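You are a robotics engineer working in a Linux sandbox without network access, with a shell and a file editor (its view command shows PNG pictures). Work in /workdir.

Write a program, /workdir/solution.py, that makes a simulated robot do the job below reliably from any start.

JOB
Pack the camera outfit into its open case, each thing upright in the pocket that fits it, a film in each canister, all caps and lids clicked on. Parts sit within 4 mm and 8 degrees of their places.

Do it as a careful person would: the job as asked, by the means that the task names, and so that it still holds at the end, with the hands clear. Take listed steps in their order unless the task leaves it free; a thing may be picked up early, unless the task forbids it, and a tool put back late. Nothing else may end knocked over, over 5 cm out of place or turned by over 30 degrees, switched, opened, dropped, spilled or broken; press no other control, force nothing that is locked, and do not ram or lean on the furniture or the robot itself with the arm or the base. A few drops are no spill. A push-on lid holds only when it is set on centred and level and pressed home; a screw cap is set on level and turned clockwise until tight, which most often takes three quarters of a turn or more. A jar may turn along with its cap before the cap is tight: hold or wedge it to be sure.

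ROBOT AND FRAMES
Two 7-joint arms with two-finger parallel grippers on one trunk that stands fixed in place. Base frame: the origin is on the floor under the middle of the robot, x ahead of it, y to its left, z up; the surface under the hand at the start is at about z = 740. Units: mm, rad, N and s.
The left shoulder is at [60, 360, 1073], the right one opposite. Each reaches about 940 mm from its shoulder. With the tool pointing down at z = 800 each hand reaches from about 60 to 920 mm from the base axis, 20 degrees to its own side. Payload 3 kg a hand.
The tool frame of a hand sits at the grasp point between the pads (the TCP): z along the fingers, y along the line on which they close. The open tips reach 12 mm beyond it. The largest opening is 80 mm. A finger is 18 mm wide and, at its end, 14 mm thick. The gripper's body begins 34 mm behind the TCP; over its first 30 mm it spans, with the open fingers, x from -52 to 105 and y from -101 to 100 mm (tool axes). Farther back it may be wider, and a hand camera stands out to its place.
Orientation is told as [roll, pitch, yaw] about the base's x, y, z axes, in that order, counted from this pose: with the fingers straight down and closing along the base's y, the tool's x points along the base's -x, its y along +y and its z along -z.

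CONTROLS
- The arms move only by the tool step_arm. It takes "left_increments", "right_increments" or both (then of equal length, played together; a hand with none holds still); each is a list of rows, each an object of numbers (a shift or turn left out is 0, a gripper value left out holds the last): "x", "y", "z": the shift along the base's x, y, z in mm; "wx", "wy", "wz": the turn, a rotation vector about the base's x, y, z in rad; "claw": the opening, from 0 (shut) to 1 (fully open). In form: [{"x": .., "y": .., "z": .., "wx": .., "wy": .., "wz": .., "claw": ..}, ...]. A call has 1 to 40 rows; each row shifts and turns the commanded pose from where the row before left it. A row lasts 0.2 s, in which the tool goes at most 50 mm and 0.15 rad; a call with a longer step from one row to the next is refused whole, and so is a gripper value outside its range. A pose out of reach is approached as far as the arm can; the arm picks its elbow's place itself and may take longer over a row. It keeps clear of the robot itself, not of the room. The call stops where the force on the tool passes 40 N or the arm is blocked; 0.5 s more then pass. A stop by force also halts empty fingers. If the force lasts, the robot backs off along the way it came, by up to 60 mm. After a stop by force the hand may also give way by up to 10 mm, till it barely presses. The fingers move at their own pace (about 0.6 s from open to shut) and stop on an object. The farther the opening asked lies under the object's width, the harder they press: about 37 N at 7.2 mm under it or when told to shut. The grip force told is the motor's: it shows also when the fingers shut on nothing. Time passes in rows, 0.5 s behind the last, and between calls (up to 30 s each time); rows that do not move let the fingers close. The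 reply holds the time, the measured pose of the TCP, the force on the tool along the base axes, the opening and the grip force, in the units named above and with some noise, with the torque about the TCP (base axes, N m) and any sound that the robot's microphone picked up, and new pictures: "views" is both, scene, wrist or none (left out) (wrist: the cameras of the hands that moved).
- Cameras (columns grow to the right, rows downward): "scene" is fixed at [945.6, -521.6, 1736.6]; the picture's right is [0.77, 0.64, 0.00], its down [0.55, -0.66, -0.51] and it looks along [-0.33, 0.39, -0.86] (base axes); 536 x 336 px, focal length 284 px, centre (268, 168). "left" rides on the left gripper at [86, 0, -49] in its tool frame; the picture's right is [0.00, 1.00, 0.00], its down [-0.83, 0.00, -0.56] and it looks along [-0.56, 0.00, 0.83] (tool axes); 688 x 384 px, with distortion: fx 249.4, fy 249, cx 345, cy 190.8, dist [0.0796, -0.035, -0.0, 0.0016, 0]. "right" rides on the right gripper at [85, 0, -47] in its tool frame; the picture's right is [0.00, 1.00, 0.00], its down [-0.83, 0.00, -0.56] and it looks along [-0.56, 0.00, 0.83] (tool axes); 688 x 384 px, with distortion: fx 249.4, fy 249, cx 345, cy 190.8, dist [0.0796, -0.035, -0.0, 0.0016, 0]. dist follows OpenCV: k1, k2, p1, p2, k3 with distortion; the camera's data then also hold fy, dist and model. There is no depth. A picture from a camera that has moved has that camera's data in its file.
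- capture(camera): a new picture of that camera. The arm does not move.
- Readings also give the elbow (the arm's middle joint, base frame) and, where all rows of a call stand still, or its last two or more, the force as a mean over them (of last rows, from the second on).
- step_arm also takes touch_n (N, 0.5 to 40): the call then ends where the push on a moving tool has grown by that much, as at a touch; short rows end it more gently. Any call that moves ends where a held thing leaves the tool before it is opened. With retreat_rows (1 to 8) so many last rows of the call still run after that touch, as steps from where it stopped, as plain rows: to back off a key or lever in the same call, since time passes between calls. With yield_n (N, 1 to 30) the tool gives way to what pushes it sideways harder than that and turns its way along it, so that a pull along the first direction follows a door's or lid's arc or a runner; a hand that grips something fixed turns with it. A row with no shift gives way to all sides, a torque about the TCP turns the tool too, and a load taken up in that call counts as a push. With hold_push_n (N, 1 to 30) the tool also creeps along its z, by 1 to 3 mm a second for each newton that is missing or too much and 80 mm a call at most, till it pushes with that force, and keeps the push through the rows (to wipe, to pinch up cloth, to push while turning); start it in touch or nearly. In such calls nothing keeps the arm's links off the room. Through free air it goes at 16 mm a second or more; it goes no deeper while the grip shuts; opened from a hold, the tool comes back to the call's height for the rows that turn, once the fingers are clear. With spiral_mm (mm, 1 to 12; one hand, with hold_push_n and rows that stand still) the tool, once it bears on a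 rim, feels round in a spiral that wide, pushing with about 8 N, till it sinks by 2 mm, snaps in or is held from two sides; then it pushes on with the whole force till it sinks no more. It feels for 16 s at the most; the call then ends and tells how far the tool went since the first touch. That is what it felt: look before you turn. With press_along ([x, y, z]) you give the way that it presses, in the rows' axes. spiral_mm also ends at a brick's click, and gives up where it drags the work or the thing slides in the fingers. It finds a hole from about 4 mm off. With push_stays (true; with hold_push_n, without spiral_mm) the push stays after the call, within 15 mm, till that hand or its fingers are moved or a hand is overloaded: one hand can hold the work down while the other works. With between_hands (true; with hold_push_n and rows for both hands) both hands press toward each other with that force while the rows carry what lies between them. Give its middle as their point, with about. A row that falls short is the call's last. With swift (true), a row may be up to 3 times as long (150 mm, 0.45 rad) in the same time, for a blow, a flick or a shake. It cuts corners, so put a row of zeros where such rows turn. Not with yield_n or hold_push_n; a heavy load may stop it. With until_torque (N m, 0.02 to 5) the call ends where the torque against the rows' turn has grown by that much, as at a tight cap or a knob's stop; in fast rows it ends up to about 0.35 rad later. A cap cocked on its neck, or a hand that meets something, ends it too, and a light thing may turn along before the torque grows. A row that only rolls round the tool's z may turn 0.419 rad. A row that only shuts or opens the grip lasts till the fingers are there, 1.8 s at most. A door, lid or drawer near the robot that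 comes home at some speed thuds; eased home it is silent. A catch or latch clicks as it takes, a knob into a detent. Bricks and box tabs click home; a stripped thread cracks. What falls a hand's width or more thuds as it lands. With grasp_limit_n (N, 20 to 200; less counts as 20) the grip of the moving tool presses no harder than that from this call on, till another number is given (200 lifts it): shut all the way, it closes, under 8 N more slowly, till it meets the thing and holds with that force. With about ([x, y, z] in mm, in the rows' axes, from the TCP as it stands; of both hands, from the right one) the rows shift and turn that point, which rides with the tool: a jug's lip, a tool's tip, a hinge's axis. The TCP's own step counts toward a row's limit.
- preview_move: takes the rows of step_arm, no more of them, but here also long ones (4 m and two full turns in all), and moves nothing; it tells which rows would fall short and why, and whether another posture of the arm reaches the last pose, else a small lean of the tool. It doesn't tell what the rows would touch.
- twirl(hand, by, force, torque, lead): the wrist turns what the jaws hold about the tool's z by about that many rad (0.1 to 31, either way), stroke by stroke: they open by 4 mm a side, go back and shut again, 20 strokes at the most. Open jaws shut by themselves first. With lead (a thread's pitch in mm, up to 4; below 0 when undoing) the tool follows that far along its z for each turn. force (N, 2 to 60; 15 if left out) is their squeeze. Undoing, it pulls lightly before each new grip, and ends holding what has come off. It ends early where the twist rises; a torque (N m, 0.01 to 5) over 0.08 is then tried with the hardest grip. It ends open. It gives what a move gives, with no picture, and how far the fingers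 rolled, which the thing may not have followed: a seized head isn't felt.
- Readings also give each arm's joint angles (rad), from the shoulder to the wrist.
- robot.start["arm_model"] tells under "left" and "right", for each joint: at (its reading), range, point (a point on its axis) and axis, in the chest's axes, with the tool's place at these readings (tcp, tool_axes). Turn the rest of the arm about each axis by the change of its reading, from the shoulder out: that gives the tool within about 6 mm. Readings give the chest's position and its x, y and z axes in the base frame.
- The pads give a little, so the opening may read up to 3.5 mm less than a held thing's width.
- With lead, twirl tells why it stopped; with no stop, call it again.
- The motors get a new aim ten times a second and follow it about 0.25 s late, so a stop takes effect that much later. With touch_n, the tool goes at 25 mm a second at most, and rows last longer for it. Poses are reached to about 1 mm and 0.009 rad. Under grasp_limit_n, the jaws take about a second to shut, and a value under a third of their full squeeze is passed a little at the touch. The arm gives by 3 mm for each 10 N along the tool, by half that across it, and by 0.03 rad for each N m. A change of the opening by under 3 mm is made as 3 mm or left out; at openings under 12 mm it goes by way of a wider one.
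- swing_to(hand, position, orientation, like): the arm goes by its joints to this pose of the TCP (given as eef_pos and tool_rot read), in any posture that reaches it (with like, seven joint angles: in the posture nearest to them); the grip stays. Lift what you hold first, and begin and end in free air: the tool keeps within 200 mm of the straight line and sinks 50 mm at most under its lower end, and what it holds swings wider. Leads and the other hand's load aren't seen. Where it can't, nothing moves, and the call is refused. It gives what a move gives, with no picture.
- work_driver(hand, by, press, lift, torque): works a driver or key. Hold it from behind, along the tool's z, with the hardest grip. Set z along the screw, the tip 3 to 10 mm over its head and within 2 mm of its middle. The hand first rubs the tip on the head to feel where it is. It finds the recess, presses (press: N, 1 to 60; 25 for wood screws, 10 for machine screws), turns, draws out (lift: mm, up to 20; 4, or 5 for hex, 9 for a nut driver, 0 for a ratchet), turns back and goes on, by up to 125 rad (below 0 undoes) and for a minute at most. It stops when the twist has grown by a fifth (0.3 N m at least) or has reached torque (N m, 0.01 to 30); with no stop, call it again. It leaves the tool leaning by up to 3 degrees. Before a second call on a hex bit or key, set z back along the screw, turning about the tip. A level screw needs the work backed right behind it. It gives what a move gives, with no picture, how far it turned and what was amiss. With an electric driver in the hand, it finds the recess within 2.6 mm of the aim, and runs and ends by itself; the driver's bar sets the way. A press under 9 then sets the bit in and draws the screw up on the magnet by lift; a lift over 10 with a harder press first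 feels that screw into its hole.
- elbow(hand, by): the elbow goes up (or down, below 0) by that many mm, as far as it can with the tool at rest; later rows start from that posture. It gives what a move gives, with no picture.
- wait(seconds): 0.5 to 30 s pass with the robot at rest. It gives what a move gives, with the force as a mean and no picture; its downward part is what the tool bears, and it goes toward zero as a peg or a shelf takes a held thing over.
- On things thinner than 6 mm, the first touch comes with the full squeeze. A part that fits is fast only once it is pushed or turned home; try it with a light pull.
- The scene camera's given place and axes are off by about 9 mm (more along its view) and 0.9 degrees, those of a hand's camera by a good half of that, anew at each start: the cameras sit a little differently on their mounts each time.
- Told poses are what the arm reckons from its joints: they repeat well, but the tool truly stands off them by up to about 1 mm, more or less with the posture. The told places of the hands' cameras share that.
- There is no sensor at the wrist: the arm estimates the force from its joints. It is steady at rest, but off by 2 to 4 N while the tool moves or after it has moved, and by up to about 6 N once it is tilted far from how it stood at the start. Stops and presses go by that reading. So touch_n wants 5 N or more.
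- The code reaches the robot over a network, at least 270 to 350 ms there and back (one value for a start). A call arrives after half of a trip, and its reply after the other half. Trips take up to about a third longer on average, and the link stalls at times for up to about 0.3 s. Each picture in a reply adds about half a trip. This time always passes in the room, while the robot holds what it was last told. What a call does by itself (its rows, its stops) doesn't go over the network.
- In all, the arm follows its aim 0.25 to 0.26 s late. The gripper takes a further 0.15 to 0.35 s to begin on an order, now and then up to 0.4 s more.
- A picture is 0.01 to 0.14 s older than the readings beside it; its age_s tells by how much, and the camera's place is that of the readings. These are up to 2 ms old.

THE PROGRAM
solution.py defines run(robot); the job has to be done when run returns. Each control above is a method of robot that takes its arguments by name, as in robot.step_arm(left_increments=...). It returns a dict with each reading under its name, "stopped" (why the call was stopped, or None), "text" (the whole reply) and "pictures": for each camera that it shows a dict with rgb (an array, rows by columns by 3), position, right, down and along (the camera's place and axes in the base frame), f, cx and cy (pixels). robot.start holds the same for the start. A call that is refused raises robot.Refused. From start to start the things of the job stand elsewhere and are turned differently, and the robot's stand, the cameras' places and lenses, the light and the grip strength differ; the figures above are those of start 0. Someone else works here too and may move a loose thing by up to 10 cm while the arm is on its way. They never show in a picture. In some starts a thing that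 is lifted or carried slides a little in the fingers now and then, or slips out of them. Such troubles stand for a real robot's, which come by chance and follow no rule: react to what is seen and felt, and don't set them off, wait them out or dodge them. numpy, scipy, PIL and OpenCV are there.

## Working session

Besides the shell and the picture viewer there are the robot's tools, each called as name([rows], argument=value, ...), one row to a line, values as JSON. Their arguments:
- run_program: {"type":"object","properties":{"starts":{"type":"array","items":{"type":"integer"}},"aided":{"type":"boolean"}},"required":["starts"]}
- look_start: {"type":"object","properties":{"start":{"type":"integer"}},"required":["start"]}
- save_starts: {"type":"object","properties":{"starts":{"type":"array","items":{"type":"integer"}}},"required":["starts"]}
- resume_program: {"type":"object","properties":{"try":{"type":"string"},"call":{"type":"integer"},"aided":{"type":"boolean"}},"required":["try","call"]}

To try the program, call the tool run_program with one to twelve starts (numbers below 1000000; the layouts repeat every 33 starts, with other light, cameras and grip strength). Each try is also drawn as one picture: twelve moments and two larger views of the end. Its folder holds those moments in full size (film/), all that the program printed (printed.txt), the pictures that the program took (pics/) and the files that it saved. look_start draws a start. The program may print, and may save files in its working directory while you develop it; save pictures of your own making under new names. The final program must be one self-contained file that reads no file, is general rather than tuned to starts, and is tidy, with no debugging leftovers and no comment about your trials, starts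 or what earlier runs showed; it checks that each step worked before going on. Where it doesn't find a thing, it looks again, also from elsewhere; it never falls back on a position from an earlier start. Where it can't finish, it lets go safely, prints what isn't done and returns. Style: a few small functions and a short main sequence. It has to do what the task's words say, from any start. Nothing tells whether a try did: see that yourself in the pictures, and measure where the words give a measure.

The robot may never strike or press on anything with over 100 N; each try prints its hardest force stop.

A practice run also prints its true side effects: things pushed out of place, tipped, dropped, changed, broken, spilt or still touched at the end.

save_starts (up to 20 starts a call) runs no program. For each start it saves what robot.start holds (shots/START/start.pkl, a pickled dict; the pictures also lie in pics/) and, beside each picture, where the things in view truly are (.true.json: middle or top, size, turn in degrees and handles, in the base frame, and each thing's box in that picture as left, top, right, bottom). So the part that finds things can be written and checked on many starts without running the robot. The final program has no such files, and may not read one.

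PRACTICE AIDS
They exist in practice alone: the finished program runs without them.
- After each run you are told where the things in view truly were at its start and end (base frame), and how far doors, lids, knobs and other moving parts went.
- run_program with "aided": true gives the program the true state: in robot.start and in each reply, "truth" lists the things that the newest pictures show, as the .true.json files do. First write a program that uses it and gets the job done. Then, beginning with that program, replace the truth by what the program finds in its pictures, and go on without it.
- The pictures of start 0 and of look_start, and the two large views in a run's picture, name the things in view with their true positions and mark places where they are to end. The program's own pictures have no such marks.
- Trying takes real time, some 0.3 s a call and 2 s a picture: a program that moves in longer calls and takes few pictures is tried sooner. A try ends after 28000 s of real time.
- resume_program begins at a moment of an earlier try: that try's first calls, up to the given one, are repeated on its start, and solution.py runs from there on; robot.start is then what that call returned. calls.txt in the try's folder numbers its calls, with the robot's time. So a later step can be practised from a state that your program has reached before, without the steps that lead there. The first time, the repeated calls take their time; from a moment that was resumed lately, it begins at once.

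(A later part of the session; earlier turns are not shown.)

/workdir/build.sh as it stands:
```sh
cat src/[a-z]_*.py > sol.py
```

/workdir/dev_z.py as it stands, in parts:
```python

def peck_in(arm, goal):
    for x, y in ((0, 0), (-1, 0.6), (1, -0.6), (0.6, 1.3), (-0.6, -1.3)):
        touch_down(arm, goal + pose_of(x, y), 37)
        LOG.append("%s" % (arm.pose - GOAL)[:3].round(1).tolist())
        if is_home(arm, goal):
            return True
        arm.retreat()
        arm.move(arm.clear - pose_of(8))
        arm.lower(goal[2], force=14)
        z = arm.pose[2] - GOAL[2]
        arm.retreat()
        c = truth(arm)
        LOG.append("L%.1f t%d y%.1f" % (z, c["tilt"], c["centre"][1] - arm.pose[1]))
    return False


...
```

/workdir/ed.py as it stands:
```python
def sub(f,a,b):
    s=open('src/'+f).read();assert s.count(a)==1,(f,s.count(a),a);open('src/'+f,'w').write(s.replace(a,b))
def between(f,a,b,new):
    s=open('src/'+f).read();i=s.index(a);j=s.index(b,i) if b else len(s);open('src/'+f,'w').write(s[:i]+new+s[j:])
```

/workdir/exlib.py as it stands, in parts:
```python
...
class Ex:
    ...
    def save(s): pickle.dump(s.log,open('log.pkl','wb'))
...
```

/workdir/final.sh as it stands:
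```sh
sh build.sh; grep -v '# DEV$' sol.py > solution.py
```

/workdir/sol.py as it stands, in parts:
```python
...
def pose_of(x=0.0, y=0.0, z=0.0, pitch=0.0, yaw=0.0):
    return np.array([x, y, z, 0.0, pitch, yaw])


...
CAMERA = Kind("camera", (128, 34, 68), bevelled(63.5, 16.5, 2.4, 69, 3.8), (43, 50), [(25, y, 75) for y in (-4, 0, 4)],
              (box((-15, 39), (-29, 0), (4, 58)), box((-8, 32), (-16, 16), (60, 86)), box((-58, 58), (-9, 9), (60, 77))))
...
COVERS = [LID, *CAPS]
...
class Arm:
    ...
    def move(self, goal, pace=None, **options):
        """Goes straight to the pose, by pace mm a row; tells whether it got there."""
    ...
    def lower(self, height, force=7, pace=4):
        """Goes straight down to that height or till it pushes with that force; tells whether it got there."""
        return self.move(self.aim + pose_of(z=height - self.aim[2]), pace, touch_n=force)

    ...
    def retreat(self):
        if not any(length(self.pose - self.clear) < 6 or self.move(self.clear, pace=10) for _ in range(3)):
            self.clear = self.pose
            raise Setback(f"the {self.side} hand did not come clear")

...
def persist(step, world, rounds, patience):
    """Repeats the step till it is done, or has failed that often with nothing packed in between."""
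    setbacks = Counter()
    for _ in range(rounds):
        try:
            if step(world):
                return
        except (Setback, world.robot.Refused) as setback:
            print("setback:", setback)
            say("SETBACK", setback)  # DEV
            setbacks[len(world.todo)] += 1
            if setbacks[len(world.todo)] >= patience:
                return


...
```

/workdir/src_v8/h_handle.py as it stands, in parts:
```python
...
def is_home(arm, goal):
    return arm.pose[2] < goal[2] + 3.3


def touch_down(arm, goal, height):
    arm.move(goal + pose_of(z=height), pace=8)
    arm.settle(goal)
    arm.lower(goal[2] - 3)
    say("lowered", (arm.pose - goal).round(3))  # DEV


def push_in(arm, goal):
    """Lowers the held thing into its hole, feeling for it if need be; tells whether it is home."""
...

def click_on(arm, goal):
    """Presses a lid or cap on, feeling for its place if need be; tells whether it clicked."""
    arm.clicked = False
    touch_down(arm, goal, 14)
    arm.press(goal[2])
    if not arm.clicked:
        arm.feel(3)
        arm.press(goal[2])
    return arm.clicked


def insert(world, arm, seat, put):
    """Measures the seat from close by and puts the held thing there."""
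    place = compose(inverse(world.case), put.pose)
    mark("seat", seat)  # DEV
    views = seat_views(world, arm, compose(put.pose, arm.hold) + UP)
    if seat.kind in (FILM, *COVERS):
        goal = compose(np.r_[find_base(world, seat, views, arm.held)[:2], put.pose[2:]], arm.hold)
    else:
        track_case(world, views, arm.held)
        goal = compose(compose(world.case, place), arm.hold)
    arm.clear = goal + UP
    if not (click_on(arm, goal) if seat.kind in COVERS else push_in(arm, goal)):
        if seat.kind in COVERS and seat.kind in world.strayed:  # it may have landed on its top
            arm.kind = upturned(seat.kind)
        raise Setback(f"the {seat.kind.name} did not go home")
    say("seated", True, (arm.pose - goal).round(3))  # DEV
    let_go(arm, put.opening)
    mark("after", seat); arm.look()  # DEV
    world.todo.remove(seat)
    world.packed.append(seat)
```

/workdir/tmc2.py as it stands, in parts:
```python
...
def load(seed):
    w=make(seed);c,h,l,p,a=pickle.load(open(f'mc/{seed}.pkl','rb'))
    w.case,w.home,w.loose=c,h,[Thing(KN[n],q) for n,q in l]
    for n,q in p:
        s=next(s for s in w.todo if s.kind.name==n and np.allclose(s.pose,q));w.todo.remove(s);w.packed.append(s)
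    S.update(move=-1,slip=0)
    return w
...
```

resume_program(try="030_start206", call=400, aided=true)

```text
start 206: the program ran to its end; ended at 1162 s after 342 calls; force stops 0; side effects: outfit camera is still touched; picture: runs/036_start206/film.png
truly, at the start (base frame, mm): film camera middle [778.0, 515.0, 783.0], turned -98.0 degrees; light meter middle [403.0, 406.0, 776.0], turned 165.0 degrees; flash unit middle [532.0, 328.0, 781.0], turned 145.0 degrees; short lens middle [596.0, 516.0, 762.0], turned -102.0 degrees; medium lens middle [609.0, 412.0, 770.0], turned -30.0 degrees; long lens middle [779.0, 385.0, 784.0], turned 28.0 degrees; film canister middle [647.0, -275.0, 766.0], turned -20.0 degrees; film roll middle [587.0, -260.0, 763.0], turned -54.0 degrees; film canister middle [666.0, -454.0, 766.0], turned -59.0 degrees; film roll middle [420.0, -14.0, 763.0], turned -171.0 degrees; film canister middle [766.0, -288.0, 766.0], turned 43.0 degrees; film roll middle [844.0, -326.0, 763.0], turned 73.0 degrees; small lens cap middle [461.0, -177.0, 746.0], turned -89.0 degrees; medium lens cap middle [758.0, -186.0, 746.0], turned -109.0 degrees; large lens cap middle [473.0, -80.0, 746.0], turned -14.0 degrees; canister lid middle [566.0, -372.0, 745.0], turned -38.0 degrees
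truly, at the end (base frame, mm): film camera middle [701.0, 173.0, 838.0], turned -89.0 degrees; light meter middle [403.0, 406.0, 776.0], turned 165.0 degrees; flash unit middle [532.0, 328.0, 781.0], turned 145.0 degrees; short lens middle [609.0, -51.0, 774.0], turned -144.0 degrees; medium lens middle [701.0, -41.0, 782.0], turned -64.0 degrees; long lens middle [701.0, 48.0, 796.0], turned 4.0 degrees; film canister middle [608.0, 102.0, 778.0], turned 14.0 degrees; film canister middle [609.0, 4.0, 778.0], turned -24.0 degrees; film canister middle [610.0, 53.0, 778.0], turned 78.0 degrees; small lens cap middle [609.0, -51.0, 794.0], turned -87.0 degrees; medium lens cap middle [701.0, -41.0, 810.0], turned -120.0 degrees; large lens cap middle [701.0, 48.0, 838.0], turned -27.0 degrees; canister lid middle [610.0, 53.0, 804.0], turned 9.0 degrees; canister lid middle [608.0, 102.0, 804.0], turned 178.0 degrees; camera case middle [640.0, 85.0, 765.0], turned -90.0 degrees; camera case lid middle [821.0, 85.0, 882.0], turned to 100.0 degrees (shut 0.0, open 100.0)
truly, parts that move: camera case lid turns from 0 (shut) to 100 (open) degrees: 100 at the start, 100 to 100 on the way, 100 at the end
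(0, -1.8, 0) False [701.0, 172.0, 836.0] 1 [0.3, -2.0, 23.2] L27.6 t1 y7.7 [-0.7, -1.2, 24.3] L27.1 t1 y7.8 [1.4, -3.4, 26.8] L27.0 t1 y7.8 [1.0, -0.9, 26.5] L27.2 t1 y8.1 [-0.8, -3.2, 22.8] L27.2 t1 y8.3
(0, 1.8, 0) True [701.0, 173.0, 795.0] 1 [0.6, 1.1, 24.1] L26.8 t1 y7.6 [-1.2, 2.1, 24.2] L26.9 t1 y8.0 [1.7, 1.2, 26.7] L26.9 t1 y7.8 [0.9, 2.9, 26.9] L27.1 t1 y8.2 [-0.1, 0.3, -0.9]
(1.8, 0, 0) False [702.0, 172.0, 836.0] 1 [2.0, -0.6, 26.3] L26.9 t1 y8.3 [0.7, 0.1, 26.2] L26.8 t2 y8.3 [2.9, -0.5, 26.2] L27.0 t1 y7.9 [2.8, 0.7, 26.3] L27.0 t1 y8.1 [1.1, -2.1, 26.7] L26.9 t1 y7.5
(-1.8, 0, 0) True [701.0, 172.0, 795.0] 1 [-2.6, -0.5, 27.1] L26.8 t2 y8.1 [-2.1, 0.2, 27.0] L26.8 t1 y7.8 [-0.2, -1.1, -1.1]
(1.4, 1.4, 0) False [702.0, 174.0, 836.0] 1 [1.7, 1.2, 26.3] L26.7 t2 y7.5 [0.9, 2.2, 26.5] L26.9 t1 y7.3 [2.3, 1.1, 26.4] L27.0 t1 y8.0 [2.1, 2.8, 26.4] L26.7 t1 y8.3 [1.1, 0.0, 26.3] L26.8 t1 y7.5
(-1.4, 1.4, 0) True [701.0, 173.0, 795.0] 0 [-1.2, 0.6, 23.7] L26.7 t1 y7.6 [-2.0, 2.7, 26.4] L26.3 t1 y7.8 [-0.4, -0.2, -1.7]
(1.4, -1.4, 0) False [702.0, 171.0, 837.0] 0 [1.7, -0.6, 25.7] L26.1 t1 y7.6 [1.3, -0.9, 25.6] L26.0 t1 y7.2 [2.6, -2.4, 25.8] L25.7 t1 y7.8 [2.3, -0.6, 25.3] L25.7 t1 y7.8 [1.5, -3.0, 25.4] L25.4 t0 y7.6
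(-1.4, -1.4, 0) True [700.0, 173.0, 795.0] 1 [-1.6, -1.4, 25.4] L25.3 t0 y7.1 [-2.2, -1.0, 25.1] L25.0 t0 y7.3 [-0.5, -1.8, 22.8] L25.0 t1 y6.9 [-0.9, 0.3, -2.6]
(0.5, 0, 0.015) False [701.0, 173.0, 838.0] 0 [1.3, 0.2, 24.7] L24.8 t0 y7.4 [-0.8, 0.0, 24.7] L24.9 t1 y7.7 [2.4, -1.1, 24.8] L24.7 t0 y7.6 [1.4, 0.9, 24.5] L24.8 t1 y7.9 [0.1, -1.2, 23.8] L25.0 t0 y7.2
```

```bash
cd /workdir && python3 - <<'E'
from ed import *
sub('h_handle.py','''def click_on(arm, goal):''','''def peck_in(arm, goal):
    """As push_in, for a thing so long that it tips in the fingers on a rim: light touches, levelled on the foam in between."""
    for attempt in range(8):
        touch_down(arm, goal + min(attempt, 1.3) * pose_of(np.cos(2.4 * attempt), np.sin(2.4 * attempt)), 37)
        if is_home(arm, goal):
            return True
        arm.retreat()
        arm.move(arm.clear - pose_of(8))
        arm.lower(goal[2], force=14)
        arm.retreat()
    return False


def click_on(arm, goal):''')
sub('h_handle.py','''    if not (click_on(arm, goal) if seat.kind in COVERS else push_in(arm, goal)):
''','''    bring_home = click_on if seat.kind in COVERS else peck_in if seat.kind is CAMERA else push_in
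    if not bring_home(arm, goal):
''')
E
sh final.sh
for f in $(grep -l "not packed" runs/0{1[5-9],2[0-9],3[0-9]}_*/printed.txt); do echo "$(dirname $f | cut -c6-): $(grep -v '^not' $f | sed 's/setback: //' | uniq -c | sed 's/^ *//' | cut -c1-50 | tr '\n' ';' | cut -c1-230)"; done; ls -d runs/0{1[5-9],2[0-9],3[0-9]}_* | wc -l
```

```text
016_start36: 1 the hand met something on its way to the caniste;1 the medium lens cap did not go home;
016_start38: 7 the fingers missed the flash unit;
016_start39: 
016_start42: 1 the short lens slipped out of the fingers;
016_start43: 
016_start44: 7 the hand met something on its way to the light m;
016_start46: 1 the long lens slipped out of the fingers;1 the left hand did not get to [605. 162. 860.];5 the flash unit met something above the mat;
016_start47: 1 the flash unit is not where it was;2 the fingers missed the flash unit;2 the left hand did not get to [ 860.   30. 1025.];2 the fingers missed the flash unit;
016_start49: 1 the film is not where it was;
016_start50: 1 the hand met something on its way to the caniste;1 the medium lens cap is not where it was;1 the camera slipped out of the fingers;1 the long lens slipped out of the fingers;
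021_start30: 1 the camera slipped out of the fingers;3 found no camera;1 the left hand did not get to [ 690.  230. 1025.];3 found no camera;
022_start106: 1 the canister lid did not go home;1 the large lens cap did not go home;7 the packed long lens is not where it was;
022_start108: 1 the canister lid slipped;7 the left hand has no way to [ 470.  150. 1025.];
023_start108: 1 the camera is not where it was;1 the canister lid did not go home;1 the large lens cap did not go home;1 the right hand did not get to [620. -50. 870.];6 the packed long lens is not where it was;
023_start135: 1 the canister lid is not where it was;1 the camera slipped;1 the dangling camera does not stand where it was ;6 found no camera;
023_start138: 1 the camera is not where it was;1 the canister lid did not go home;1 the canister lid does not stand where it was put;1 the left hand did not get to [468. 101. 794.];1 the canister lid is not where it was;1 the hand met something
023_start143: 1 the medium lens cap is not where it was;1 the flash unit slipped;7 found no flash unit;
023_start144: 1 the canister slipped;5 found no canister;1 the canister is not where it was;1 found no canister;1 the canister is not where it was;
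024_start152: 1 the canister lid did not go home;1 the canister lid slipped;6 found no canister lid;
025_start152: 1 the canister is not where it was;7 found no way to the things behind the lid;
025_start163: 1 the long lens slid in the fingers;2 the canister lid did not go home;1 the short lens slipped;1 the large lens cap did not go home;1 the large lens cap does not stand where it was p;1 the large lens cap did not go home;1 the upt
025_start164: 1 the canister lid slipped;2 the canister lid did not go home;1 the upturned canister lid slipped;2 the canister lid did not go home;1 the canister lid slipped;2 the canister lid did not go home;8 found no way to move the long len
027_start185: 1 the canister is not where it was;15 found no way to move the canister;
029_start197: 8 found no way to move the long lens;
030_start213: 1 the camera slipped;1 the case did not slide;1 the camera slipped;1 the camera did not go home;1 the camera slipped;8 found no camera;
034_start219: 2 the canister slipped;1 the short lens slipped;1 the medium lens did not go home;4 the long lens did not go home;1 the long lens slid in the fingers;4 the long lens did not go home;1 the right hand did not get to [ 698. -150.  88
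034_start223: 1 the camera did not go home;1 the camera slipped;8 found no camera;
142
```

```bash
cd /workdir && python3 - <<'E'
from PIL import Image,ImageDraw
import glob,json,os
rs=['021_start30','023_start135','023_start143','023_start144','024_start152','025_start163']
W,H=688,384
im=Image.new('RGB',(2*W,3*H))
for i,r in enumerate(rs):
    fs=sorted(glob.glob(f'runs/{r}/pics/*.json'),key=lambda f:int(os.path.basename(f).split('_')[0]))
    side=-1 if r[-3:] in('144','152') else 1
    f=[f for f in fs if (p:=json.load(open(f))['position']) and abs(p[0]-623)<5 and abs(p[1]-230*side)<5][-1]
    p=Image.open(f[:-4]+'png').convert('RGB');ImageDraw.Draw(p).text((4,4),r,fill=(255,255,0))
    im.paste(p,(i%2*W,i//2*H))
im.save('view/d2.png')
E
```

```text
(no output)
```

View /workdir/view/d2.png

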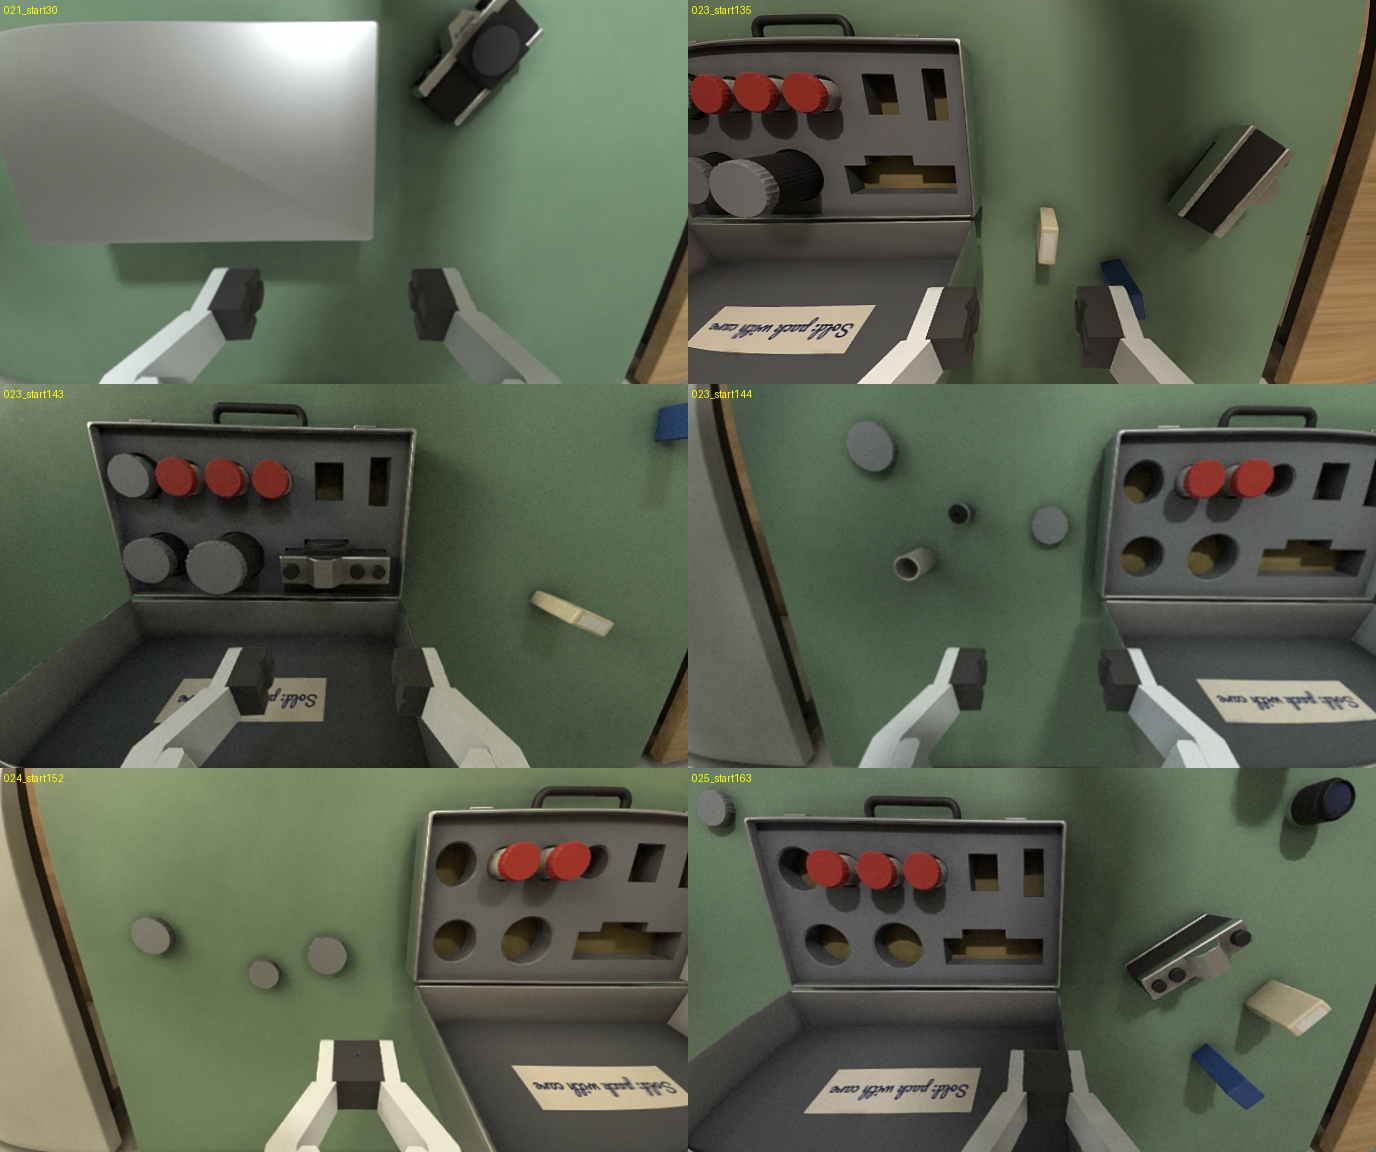

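```bash
cd /workdir && rm -rf src_v9 && cp -r src src_v9 && sh final.sh && cp solution.py good_v9.py && diff good_v8.py solution.py; python3 -c "import ast;ast.parse(open('solution.py').read())"
```

```text
1087a1088,1100
> def peck_in(arm, goal):
>     """As push_in, for a thing so long that it tips in the fingers on a rim: light touches, levelled on the foam in between."""
>     for attempt in range(8):
>         touch_down(arm, goal + min(attempt, 1.3) * pose_of(np.cos(2.4 * attempt), np.sin(2.4 * attempt)), 37)
>         if is_home(arm, goal):
>             return True
>         arm.retreat()
>         arm.move(arm.clear - pose_of(8))
>         arm.lower(goal[2], force=14)
>         arm.retreat()
>     return False
> 
> 
1109c1122,1123
<     if not (click_on(arm, goal) if seat.kind in COVERS else push_in(arm, goal)):
---
>     bring_home = click_on if seat.kind in COVERS else peck_in if seat.kind is CAMERA else push_in
>     if not bring_home(arm, goal):
```

run_program(starts=[225,226,227,228,229,231,232,233,234,235])

```text
start 225: the program ran to its end; ended at 1285 s after 681 calls; force stops 0; side effects: none; picture: runs/037_start225/film.png
truly, at the start (base frame, mm): film camera middle [769.0, 397.0, 783.0], turned 130.0 degrees; light meter middle [450.0, 66.0, 776.0], turned 148.0 degrees; flash unit middle [882.0, 181.0, 781.0], turned 113.0 degrees; short lens middle [546.0, 178.0, 762.0], turned -20.0 degrees; medium lens middle [640.0, 113.0, 770.0], turned 20.0 degrees; long lens middle [672.0, 236.0, 784.0], turned -27.0 degrees; film canister middle [471.0, -342.0, 766.0], turned -150.0 degrees; film roll middle [659.0, -547.0, 763.0], turned 145.0 degrees; film canister middle [836.0, -463.0, 766.0], turned 37.0 degrees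; film roll middle [557.0, -561.0, 763.0], turned -84.0 degrees; film canister middle [873.0, -562.0, 766.0], turned -170.0 degrees; film roll middle [549.0, -352.0, 763.0], turned 123.0 degrees; small lens cap middle [602.0, -413.0, 746.0], turned 5.0 degrees; medium lens cap middle [393.0, -448.0, 746.0], turned -129.0 degrees; large lens cap middle [833.0, -320.0, 746.0], turned -41.0 degrees; canister lid middle [845.0, -203.0, 745.0], turned 146.0 degrees
truly, at the end (base frame, mm): film camera middle [699.0, -26.0, 795.0], turned -90.0 degrees; light meter middle [607.0, 28.0, 788.0], turned 90.0 degrees; flash unit middle [608.0, -33.0, 793.0], turned -90.0 degrees; short lens middle [607.0, -250.0, 774.0], turned -42.0 degrees; medium lens middle [699.0, -237.0, 782.0], turned -82.0 degrees; long lens middle [699.0, -150.0, 796.0], turned -141.0 degrees; film canister middle [607.0, -144.0, 778.0], turned -127.0 degrees; film canister middle [607.0, -195.0, 778.0], turned 56.0 degrees; film canister middle [606.0, -96.0, 778.0], turned 123.0 degrees; small lens cap middle [607.0, -250.0, 794.0], turned 41.0 degrees; medium lens cap middle [699.0, -237.0, 810.0], turned 162.0 degrees; large lens cap middle [699.0, -150.0, 838.0], turned -31.0 degrees; canister lid middle [606.0, -96.0, 804.0], turned 58.0 degrees; canister lid middle [607.0, -144.0, 804.0], turned -103.0 degrees; canister lid middle [607.0, -195.0, 804.0], turned 25.0 degrees
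setback: the short lens did not go home
setback: the medium lens slipped
setback: the flash unit slipped
all packed

start 226: the program ran to its end; ended at 1170 s after 603 calls; force stops 0; side effects: none; picture: runs/037_start226/film.png
truly, at the start (base frame, mm): film camera middle [468.0, 380.0, 783.0], turned -94.0 degrees; light meter middle [605.0, 120.0, 776.0], turned 84.0 degrees; flash unit middle [587.0, 171.0, 781.0], turned -95.0 degrees; short lens middle [548.0, 287.0, 762.0], turned 8.0 degrees; medium lens middle [834.0, 362.0, 770.0], turned 1.0 degrees; long lens middle [757.0, 153.0, 784.0], turned -35.0 degrees; film canister middle [442.0, -455.0, 766.0], turned -119.0 degrees; film roll middle [439.0, -212.0, 763.0], turned -150.0 degrees; film canister middle [922.0, -238.0, 766.0], turned -111.0 degrees; film roll middle [584.0, -418.0, 763.0], turned -35.0 degrees; film canister middle [524.0, -638.0, 766.0], turned 43.0 degrees; film roll middle [880.0, -360.0, 763.0], turned -101.0 degrees; small lens cap middle [626.0, -516.0, 746.0], turned 24.0 degrees; medium lens cap middle [773.0, -637.0, 746.0], turned 1.0 degrees; large lens cap middle [414.0, -277.0, 746.0], turned -5.0 degrees; canister lid middle [856.0, -558.0, 745.0], turned -29.0 degrees
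truly, at the end (base frame, mm): film camera middle [700.0, -26.0, 795.0], turned -90.0 degrees; light meter middle [607.0, 27.0, 788.0], turned 90.0 degrees; flash unit middle [607.0, -34.0, 793.0], turned -90.0 degrees; short lens middle [607.0, -249.0, 774.0], turned 152.0 degrees; medium lens middle [699.0, -238.0, 782.0], turned -137.0 degrees; long lens middle [699.0, -151.0, 796.0], turned -150.0 degrees; film canister middle [607.0, -97.0, 778.0], turned -76.0 degrees; film canister middle [608.0, -146.0, 778.0], turned 169.0 degrees; film canister middle [608.0, -197.0, 778.0], turned 94.0 degrees; small lens cap middle [607.0, -249.0, 794.0], turned 73.0 degrees; medium lens cap middle [699.0, -238.0, 810.0], turned 23.0 degrees; large lens cap middle [699.0, -151.0, 838.0], turned -5.0 degrees; canister lid middle [607.0, -97.0, 804.0], turned -110.0 degrees; canister lid middle [608.0, -197.0, 804.0], turned -110.0 degrees; canister lid middle [608.0, -146.0, 804.0], turned -97.0 degrees
setback: the camera is not where it was
all packed

start 227: the program ran to its end; ended at 1076 s after 586 calls; force stops 0; side effects: none; picture: runs/037_start227/film.png
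truly, at the start (base frame, mm): film camera middle [606.0, 300.0, 783.0], turned -79.0 degrees; light meter middle [509.0, 224.0, 776.0], turned -154.0 degrees; flash unit middle [488.0, 427.0, 781.0], turned 17.0 degrees; short lens middle [696.0, 249.0, 762.0], turned 144.0 degrees; medium lens middle [729.0, 413.0, 770.0], turned -161.0 degrees; long lens middle [834.0, 302.0, 784.0], turned -121.0 degrees; film canister middle [442.0, -233.0, 766.0], turned 89.0 degrees; film roll middle [583.0, -254.0, 763.0], turned -126.0 degrees; film canister middle [636.0, -376.0, 766.0], turned -2.0 degrees; film roll middle [933.0, -219.0, 763.0], turned 97.0 degrees; film canister middle [956.0, -308.0, 766.0], turned -119.0 degrees; film roll middle [657.0, -449.0, 763.0], turned 56.0 degrees; small lens cap middle [333.0, -169.0, 746.0], turned 33.0 degrees; medium lens cap middle [816.0, -237.0, 746.0], turned 83.0 degrees; large lens cap middle [430.0, 51.0, 746.0], turned -29.0 degrees; canister lid middle [437.0, -89.0, 745.0], turned 138.0 degrees
truly, at the end (base frame, mm): film camera middle [701.0, 73.0, 795.0], turned -90.0 degrees; light meter middle [610.0, 126.0, 788.0], turned 90.0 degrees; flash unit middle [608.0, 65.0, 793.0], turned 90.0 degrees; short lens middle [608.0, -151.0, 774.0], turned 120.0 degrees; medium lens middle [699.0, -140.0, 782.0], turned 153.0 degrees; long lens middle [701.0, -50.0, 796.0], turned -132.0 degrees; film canister middle [608.0, 4.0, 778.0], turned 99.0 degrees; film canister middle [607.0, -96.0, 778.0], turned 32.0 degrees; film canister middle [609.0, -47.0, 778.0], turned -175.0 degrees; small lens cap middle [608.0, -151.0, 794.0], turned 55.0 degrees; medium lens cap middle [699.0, -140.0, 810.0], turned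 60.0 degrees; large lens cap middle [701.0, -50.0, 838.0], turned -16.0 degrees; canister lid middle [608.0, 4.0, 804.0], turned 123.0 degrees; canister lid middle [609.0, -47.0, 804.0], turned 88.0 degrees; canister lid middle [607.0, -96.0, 804.0], turned -87.0 degrees
setback: the camera is not where it was
all packed

start 228: the program ran to its end; ended at 1501 s after 738 calls; force stops 1, the hardest at 40 N; side effects: none; picture: runs/037_start228/film.png
truly, at the start (base frame, mm): film camera middle [725.0, 371.0, 783.0], turned 77.0 degrees; light meter middle [426.0, 288.0, 776.0], turned -92.0 degrees; flash unit middle [668.0, 501.0, 781.0], turned 128.0 degrees; short lens middle [624.0, 386.0, 762.0], turned -49.0 degrees; medium lens middle [491.0, 470.0, 770.0], turned 95.0 degrees; long lens middle [916.0, 266.0, 784.0], turned -24.0 degrees; film canister middle [758.0, -279.0, 766.0], turned 150.0 degrees; film roll middle [636.0, -324.0, 763.0], turned -97.0 degrees; film canister middle [792.0, -206.0, 766.0], turned 148.0 degrees; film roll middle [736.0, -469.0, 763.0], turned 75.0 degrees; film canister middle [702.0, -133.0, 766.0], turned 82.0 degrees; film roll middle [652.0, -235.0, 763.0], turned 88.0 degrees; small lens cap middle [758.0, -374.0, 746.0], turned 135.0 degrees; medium lens cap middle [588.0, -164.0, 746.0], turned 20.0 degrees; large lens cap middle [451.0, -343.0, 746.0], turned -170.0 degrees; canister lid middle [440.0, -146.0, 745.0], turned 124.0 degrees
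truly, at the end (base frame, mm): film camera middle [701.0, 174.0, 795.0], turned -90.0 degrees; light meter middle [609.0, 225.0, 788.0], turned -90.0 degrees; flash unit middle [610.0, 166.0, 793.0], turned 90.0 degrees; short lens middle [609.0, -49.0, 774.0], turned -60.0 degrees; medium lens middle [701.0, -38.0, 782.0], turned 60.0 degrees; long lens middle [700.0, 51.0, 796.0], turned 53.0 degrees; film canister middle [608.0, 5.0, 778.0], turned -161.0 degrees; small lens cap middle [609.0, -49.0, 794.0], turned 169.0 degrees; medium lens cap middle [701.0, -38.0, 810.0], turned 9.0 degrees; large lens cap middle [700.0, 51.0, 838.0], turned -160.0 degrees; canister lid middle [607.0, 54.0, 804.0], turned 81.0 degrees; canister lid middle [608.0, 5.0, 804.0], turned 44.0 degrees; canister lid middle [608.0, 105.0, 804.0], turned 20.0 degrees
setback: the canister lid did not go home
setback: the canister is not where it was
setback: the canister did not go home
setback: the canister lid did not go home
all packed

start 229: the program ran to its end; ended at 1279 s after 626 calls; force stops 0; side effects: none; picture: runs/037_start229/film.png
truly, at the start (base frame, mm): film camera middle [631.0, 362.0, 783.0], turned 161.0 degrees; light meter middle [839.0, 319.0, 776.0], turned 52.0 degrees; flash unit middle [889.0, 506.0, 781.0], turned 140.0 degrees; short lens middle [529.0, 555.0, 762.0], turned 174.0 degrees; medium lens middle [343.0, 234.0, 770.0], turned 148.0 degrees; long lens middle [478.0, 421.0, 784.0], turned 100.0 degrees; film canister middle [765.0, -147.0, 766.0], turned -67.0 degrees; film roll middle [428.0, -52.0, 763.0], turned -179.0 degrees; film canister middle [666.0, -441.0, 766.0], turned -157.0 degrees; film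 roll middle [891.0, -43.0, 763.0], turned -107.0 degrees; film canister middle [857.0, -155.0, 766.0], turned 30.0 degrees; film roll middle [446.0, -180.0, 763.0], turned -132.0 degrees; small lens cap middle [532.0, -172.0, 746.0], turned -32.0 degrees; medium lens cap middle [559.0, -423.0, 746.0], turned -112.0 degrees; large lens cap middle [657.0, -316.0, 746.0], turned -110.0 degrees; canister lid middle [833.0, -263.0, 745.0], turned -39.0 degrees
truly, at the end (base frame, mm): film camera middle [698.0, 173.0, 795.0], turned -90.0 degrees; light meter middle [605.0, 225.0, 788.0], turned -90.0 degrees; flash unit middle [606.0, 165.0, 793.0], turned -90.0 degrees; short lens middle [607.0, -50.0, 774.0], turned 129.0 degrees; medium lens middle [698.0, -41.0, 782.0], turned 10.0 degrees; long lens middle [697.0, 48.0, 796.0], turned 78.0 degrees; film canister middle [607.0, 53.0, 778.0], turned -36.0 degrees; film canister middle [605.0, 2.0, 778.0], turned -105.0 degrees; small lens cap middle [607.0, -50.0, 794.0], turned -20.0 degrees; medium lens cap middle [698.0, -41.0, 810.0], turned -99.0 degrees; large lens cap middle [697.0, 48.0, 838.0], turned -99.0 degrees; canister lid middle [607.0, 53.0, 804.0], turned -6.0 degrees; canister lid middle [605.0, 2.0, 804.0], turned -66.0 degrees; canister lid middle [606.0, 103.0, 804.0], turned 154.0 degrees
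setback: the film slipped
all packed

start 231: the program ran to its end; ended at 1096 s after 555 calls; force stops 0; side effects: none; picture: runs/037_start231/film.png
truly, at the start (base frame, mm): film camera middle [574.0, 295.0, 783.0], turned 81.0 degrees; light meter middle [832.0, 178.0, 776.0], turned 89.0 degrees; flash unit middle [707.0, 277.0, 781.0], turned 169.0 degrees; short lens middle [428.0, 434.0, 762.0], turned 89.0 degrees; medium lens middle [679.0, 447.0, 770.0], turned -86.0 degrees; long lens middle [352.0, 264.0, 784.0], turned -75.0 degrees; film canister middle [949.0, -346.0, 766.0], turned 102.0 degrees; film roll middle [733.0, -278.0, 763.0], turned -74.0 degrees; film canister middle [843.0, -228.0, 766.0], turned 138.0 degrees; film roll middle [656.0, -502.0, 763.0], turned -86.0 degrees; film canister middle [679.0, -417.0, 766.0], turned -1.0 degrees; film roll middle [583.0, -321.0, 763.0], turned 85.0 degrees; small lens cap middle [760.0, -509.0, 746.0], turned 171.0 degrees; medium lens cap middle [592.0, -256.0, 746.0], turned -144.0 degrees; large lens cap middle [455.0, -496.0, 746.0], turned -157.0 degrees; canister lid middle [448.0, -359.0, 745.0], turned 87.0 degrees
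truly, at the end (base frame, mm): film camera middle [700.0, 74.0, 795.0], turned -90.0 degrees; light meter middle [607.0, 127.0, 788.0], turned 90.0 degrees; flash unit middle [606.0, 66.0, 793.0], turned -90.0 degrees; short lens middle [606.0, -149.0, 774.0], turned 59.0 degrees; medium lens middle [698.0, -138.0, 782.0], turned -134.0 degrees; long lens middle [699.0, -50.0, 796.0], turned -121.0 degrees; film canister middle [608.0, 5.0, 778.0], turned 76.0 degrees; film canister middle [607.0, -46.0, 778.0], turned -159.0 degrees; film canister middle [608.0, -94.0, 778.0], turned 34.0 degrees; small lens cap middle [606.0, -149.0, 794.0], turned -141.0 degrees; medium lens cap middle [698.0, -138.0, 810.0], turned -161.0 degrees; large lens cap middle [699.0, -50.0, 838.0], turned -123.0 degrees; canister lid middle [607.0, -46.0, 804.0], turned 112.0 degrees; canister lid middle [608.0, -94.0, 804.0], turned -47.0 degrees; canister lid middle [608.0, 5.0, 804.0], turned 43.0 degrees
all packed

start 232: the program ran to its end; ended at 912 s after 490 calls; force stops 0; side effects: none; picture: runs/037_start232/film.png
truly, at the start (base frame, mm): film camera middle [635.0, 498.0, 783.0], turned 129.0 degrees; light meter middle [756.0, 599.0, 776.0], turned -151.0 degrees; flash unit middle [848.0, 404.0, 781.0], turned -25.0 degrees; short lens middle [704.0, 376.0, 762.0], turned -83.0 degrees; medium lens middle [438.0, 209.0, 770.0], turned -173.0 degrees; long lens middle [934.0, 460.0, 784.0], turned -140.0 degrees; film canister middle [530.0, -259.0, 766.0], turned 153.0 degrees; film roll middle [805.0, -262.0, 763.0], turned -141.0 degrees; film canister middle [694.0, -342.0, 766.0], turned -174.0 degrees; film roll middle [834.0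, -198.0, 763.0], turned -169.0 degrees; film canister middle [753.0, -391.0, 766.0], turned 146.0 degrees; film roll middle [541.0, -67.0, 763.0], turned -165.0 degrees; small lens cap middle [587.0, -174.0, 746.0], turned 68.0 degrees; medium lens cap middle [444.0, -349.0, 746.0], turned -78.0 degrees; large lens cap middle [443.0, -258.0, 746.0], turned -119.0 degrees; canister lid middle [895.0, -141.0, 745.0], turned -86.0 degrees
truly, at the end (base frame, mm): film camera middle [752.0, 222.0, 795.0], turned -90.0 degrees; light meter middle [660.0, 276.0, 788.0], turned 90.0 degrees; flash unit middle [660.0, 215.0, 793.0], turned 90.0 degrees; short lens middle [658.0, -2.0, 774.0], turned -119.0 degrees; medium lens middle [750.0, 10.0, 782.0], turned -173.0 degrees; long lens middle [750.0, 99.0, 796.0], turned -116.0 degrees; film canister middle [658.0, 52.0, 778.0], turned 179.0 degrees; small lens cap middle [658.0, -2.0, 794.0], turned 79.0 degrees; medium lens cap middle [750.0, 10.0, 810.0], turned -78.0 degrees; large lens cap middle [750.0, 99.0, 838.0], turned -73.0 degrees; canister lid middle [658.0, 154.0, 804.0], turned -179.0 degrees; canister lid middle [658.0, 102.0, 804.0], turned -30.0 degrees; canister lid middle [658.0, 52.0, 804.0], turned -155.0 degrees
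setback: the film is not where it was
all packed

start 233: the program ran to its end; ended at 1168 s after 602 calls; force stops 0; side effects: none; picture: runs/037_start233/film.png
truly, at the start (base frame, mm): film camera middle [613.0, 488.0, 783.0], turned -164.0 degrees; light meter middle [863.0, 574.0, 776.0], turned 43.0 degrees; flash unit middle [910.0, 374.0, 781.0], turned -78.0 degrees; short lens middle [408.0, 178.0, 762.0], turned -115.0 degrees; medium lens middle [531.0, 395.0, 770.0], turned -158.0 degrees; long lens middle [721.0, 357.0, 784.0], turned -2.0 degrees; film canister middle [703.0, -232.0, 766.0], turned 18.0 degrees; film roll middle [903.0, -202.0, 763.0], turned -84.0 degrees; film canister middle [721.0, -322.0, 766.0], turned 32.0 degrees; film roll middle [828.0, -251.0, 763.0], turned 64.0 degrees; film canister middle [585.0, -146.0, 766.0], turned -157.0 degrees; film roll middle [619.0, -339.0, 763.0], turned 130.0 degrees; small lens cap middle [859.0, -328.0, 746.0], turned -60.0 degrees; medium lens cap middle [897.0, -102.0, 746.0], turned -111.0 degrees; large lens cap middle [595.0, -456.0, 746.0], turned -65.0 degrees; canister lid middle [436.0, -223.0, 745.0], turned -61.0 degrees
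truly, at the end (base frame, mm): film camera middle [701.0, 172.0, 795.0], turned -91.0 degrees; light meter middle [609.0, 225.0, 788.0], turned 90.0 degrees; flash unit middle [608.0, 166.0, 793.0], turned -90.0 degrees; short lens middle [608.0, -51.0, 774.0], turned -115.0 degrees; medium lens middle [700.0, -41.0, 782.0], turned 157.0 degrees; long lens middle [700.0, 50.0, 796.0], turned -14.0 degrees; small lens cap middle [608.0, -51.0, 794.0], turned -108.0 degrees; medium lens cap middle [700.0, -41.0, 810.0], turned 113.0 degrees; large lens cap middle [700.0, 50.0, 838.0], turned -42.0 degrees; canister lid middle [606.0, 53.0, 804.0], turned -36.0 degrees; canister lid middle [607.0, 104.0, 804.0], turned 22.0 degrees; canister lid middle [606.0, 4.0, 804.0], turned -45.0 degrees
setback: the film slipped
all packed

start 234: the program ran to its end; ended at 1837 s after 934 calls; force stops 1, the hardest at 40 N; side effects: none; picture: runs/037_start234/film.png
truly, at the start (base frame, mm): film camera middle [731.0, 349.0, 783.0], turned 50.0 degrees; light meter middle [857.0, 97.0, 776.0], turned 120.0 degrees; flash unit middle [862.0, 356.0, 781.0], turned 103.0 degrees; short lens middle [436.0, -100.0, 762.0], turned -134.0 degrees; medium lens middle [617.0, 238.0, 770.0], turned -70.0 degrees; long lens middle [871.0, 215.0, 784.0], turned -119.0 degrees; film canister middle [460.0, -226.0, 766.0], turned 83.0 degrees; film roll middle [670.0, -370.0, 763.0], turned -11.0 degrees; film canister middle [829.0, -226.0, 766.0], turned -106.0 degrees; film roll middle [534.0, -273.0, 763.0], turned -150.0 degrees; film canister middle [855.0, -284.0, 766.0], turned 110.0 degrees; film roll middle [789.0, -417.0, 763.0], turned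 -130.0 degrees; small lens cap middle [720.0, -432.0, 746.0], turned 154.0 degrees; medium lens cap middle [711.0, -284.0, 746.0], turned -136.0 degrees; large lens cap middle [386.0, -276.0, 746.0], turned -170.0 degrees; canister lid middle [535.0, -351.0, 745.0], turned -45.0 degrees
truly, at the end (base frame, mm): film camera middle [695.0, 76.0, 795.0], turned -90.0 degrees; light meter middle [601.0, 126.0, 788.0], turned 90.0 degrees; flash unit middle [602.0, 65.0, 793.0], turned 90.0 degrees; short lens middle [602.0, -151.0, 774.0], turned -135.0 degrees; medium lens middle [694.0, -139.0, 782.0], turned -105.0 degrees; long lens middle [694.0, -49.0, 796.0], turned -15.0 degrees; film canister middle [540.0, -492.0, 767.0], turned 49.0 degrees; film canister middle [602.0, -47.0, 778.0], turned 173.0 degrees; film canister middle [602.0, 3.0, 778.0], turned -88.0 degrees; film roll middle [603.0, -92.0, 775.0], turned -96.0 degrees; small lens cap middle [602.0, -151.0, 794.0], turned -170.0 degrees; medium lens cap middle [694.0, -139.0, 810.0], turned -148.0 degrees; large lens cap middle [694.0, -49.0, 838.0], turned -169.0 degrees; canister lid middle [602.0, 3.0, 804.0], turned -21.0 degrees; canister lid middle [468.0, -109.0, 745.0], turned -9.0 degrees; canister lid middle [602.0, -47.0, 804.0], turned -42.0 degrees
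setback: the packed canister is not where it was
setback: the packed canister is not where it was
setback: the packed canister is not where it was
setback: the packed canister is not where it was
setback: the packed canister is not where it was
setback: the packed canister is not where it was
setback: the packed canister is not where it was
setback: the packed canister is not where it was
setback: the packed canister is not where it was
setback: the packed canister is not where it was
setback: the packed canister is not where it was
setback: the canister lid did not go home
setback: the packed canister is not where it was
setback: the packed canister is not where it was
setback: the canister lid did not go home
setback: the packed canister is not where it was
setback: the canister lid did not go home
not packed: canister lid

start 235: the program ran to its end; ended at 895 s after 481 calls; force stops 0; side effects: none; picture: runs/037_start235/film.png
truly, at the start (base frame, mm): film camera middle [619.0, 430.0, 783.0], turned -70.0 degrees; light meter middle [832.0, 305.0, 776.0], turned -14.0 degrees; flash unit middle [429.0, 356.0, 781.0], turned -86.0 degrees; short lens middle [671.0, 568.0, 762.0], turned 130.0 degrees; medium lens middle [747.0, 463.0, 770.0], turned 142.0 degrees; long lens middle [748.0, 332.0, 784.0], turned -144.0 degrees; film canister middle [591.0, -184.0, 766.0], turned 50.0 degrees; film roll middle [370.0, -212.0, 763.0], turned -69.0 degrees; film canister middle [667.0, -453.0, 766.0], turned -132.0 degrees; film roll middle [709.0, -211.0, 763.0], turned 42.0 degrees; film canister middle [657.0, -154.0, 766.0], turned -87.0 degrees; film roll middle [389.0, -309.0, 763.0], turned -39.0 degrees; small lens cap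 middle [734.0, -411.0, 746.0], turned 89.0 degrees; medium lens cap middle [477.0, -281.0, 746.0], turned -31.0 degrees; large lens cap middle [369.0, -108.0, 746.0], turned -14.0 degrees; canister lid middle [849.0, -241.0, 745.0], turned 69.0 degrees
truly, at the end (base frame, mm): film camera middle [702.0, 172.0, 795.0], turned -90.0 degrees; light meter middle [610.0, 225.0, 788.0], turned -90.0 degrees; flash unit middle [610.0, 164.0, 793.0], turned -90.0 degrees; short lens middle [608.0, -52.0, 774.0], turned 85.0 degrees; medium lens middle [701.0, -40.0, 782.0], turned 123.0 degrees; long lens middle [701.0, 49.0, 796.0], turned -155.0 degrees; film canister middle [609.0, 4.0, 778.0], turned -99.0 degrees; small lens cap middle [608.0, -52.0, 794.0], turned 124.0 degrees; medium lens cap middle [701.0, -40.0, 810.0], turned -26.0 degrees; large lens cap middle [701.0, 49.0, 838.0], turned -37.0 degrees; canister lid middle [608.0, 103.0, 804.0], turned 23.0 degrees; canister lid middle [610.0, 53.0, 804.0], turned 51.0 degrees; canister lid middle [609.0, 4.0, 804.0], turned -123.0 degrees
setback: the canister lid is not where it was
all packed
```

```bash
cd /workdir && ls runs/037_start234 && cat runs/037_start234/printed.txt | head -60 && wc -l runs/037_start234/calls.txt && ls runs/037_start234/pics | wc -l && cmp solution.py good_v9.py && echo same
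```

```text
calls.txt
film
film.png
pics
printed.txt
solution.py
setback: the packed canister is not where it was
setback: the packed canister is not where it was
setback: the packed canister is not where it was
setback: the packed canister is not where it was
setback: the packed canister is not where it was
setback: the packed canister is not where it was
setback: the packed canister is not where it was
setback: the packed canister is not where it was
setback: the packed canister is not where it was
setback: the packed canister is not where it was
setback: the packed canister is not where it was
setback: the canister lid did not go home
setback: the packed canister is not where it was
setback: the packed canister is not where it was
setback: the canister lid did not go home
setback: the packed canister is not where it was
setback: the canister lid did not go home
not packed: canister lid
934 runs/037_start234/calls.txt
440
same
```

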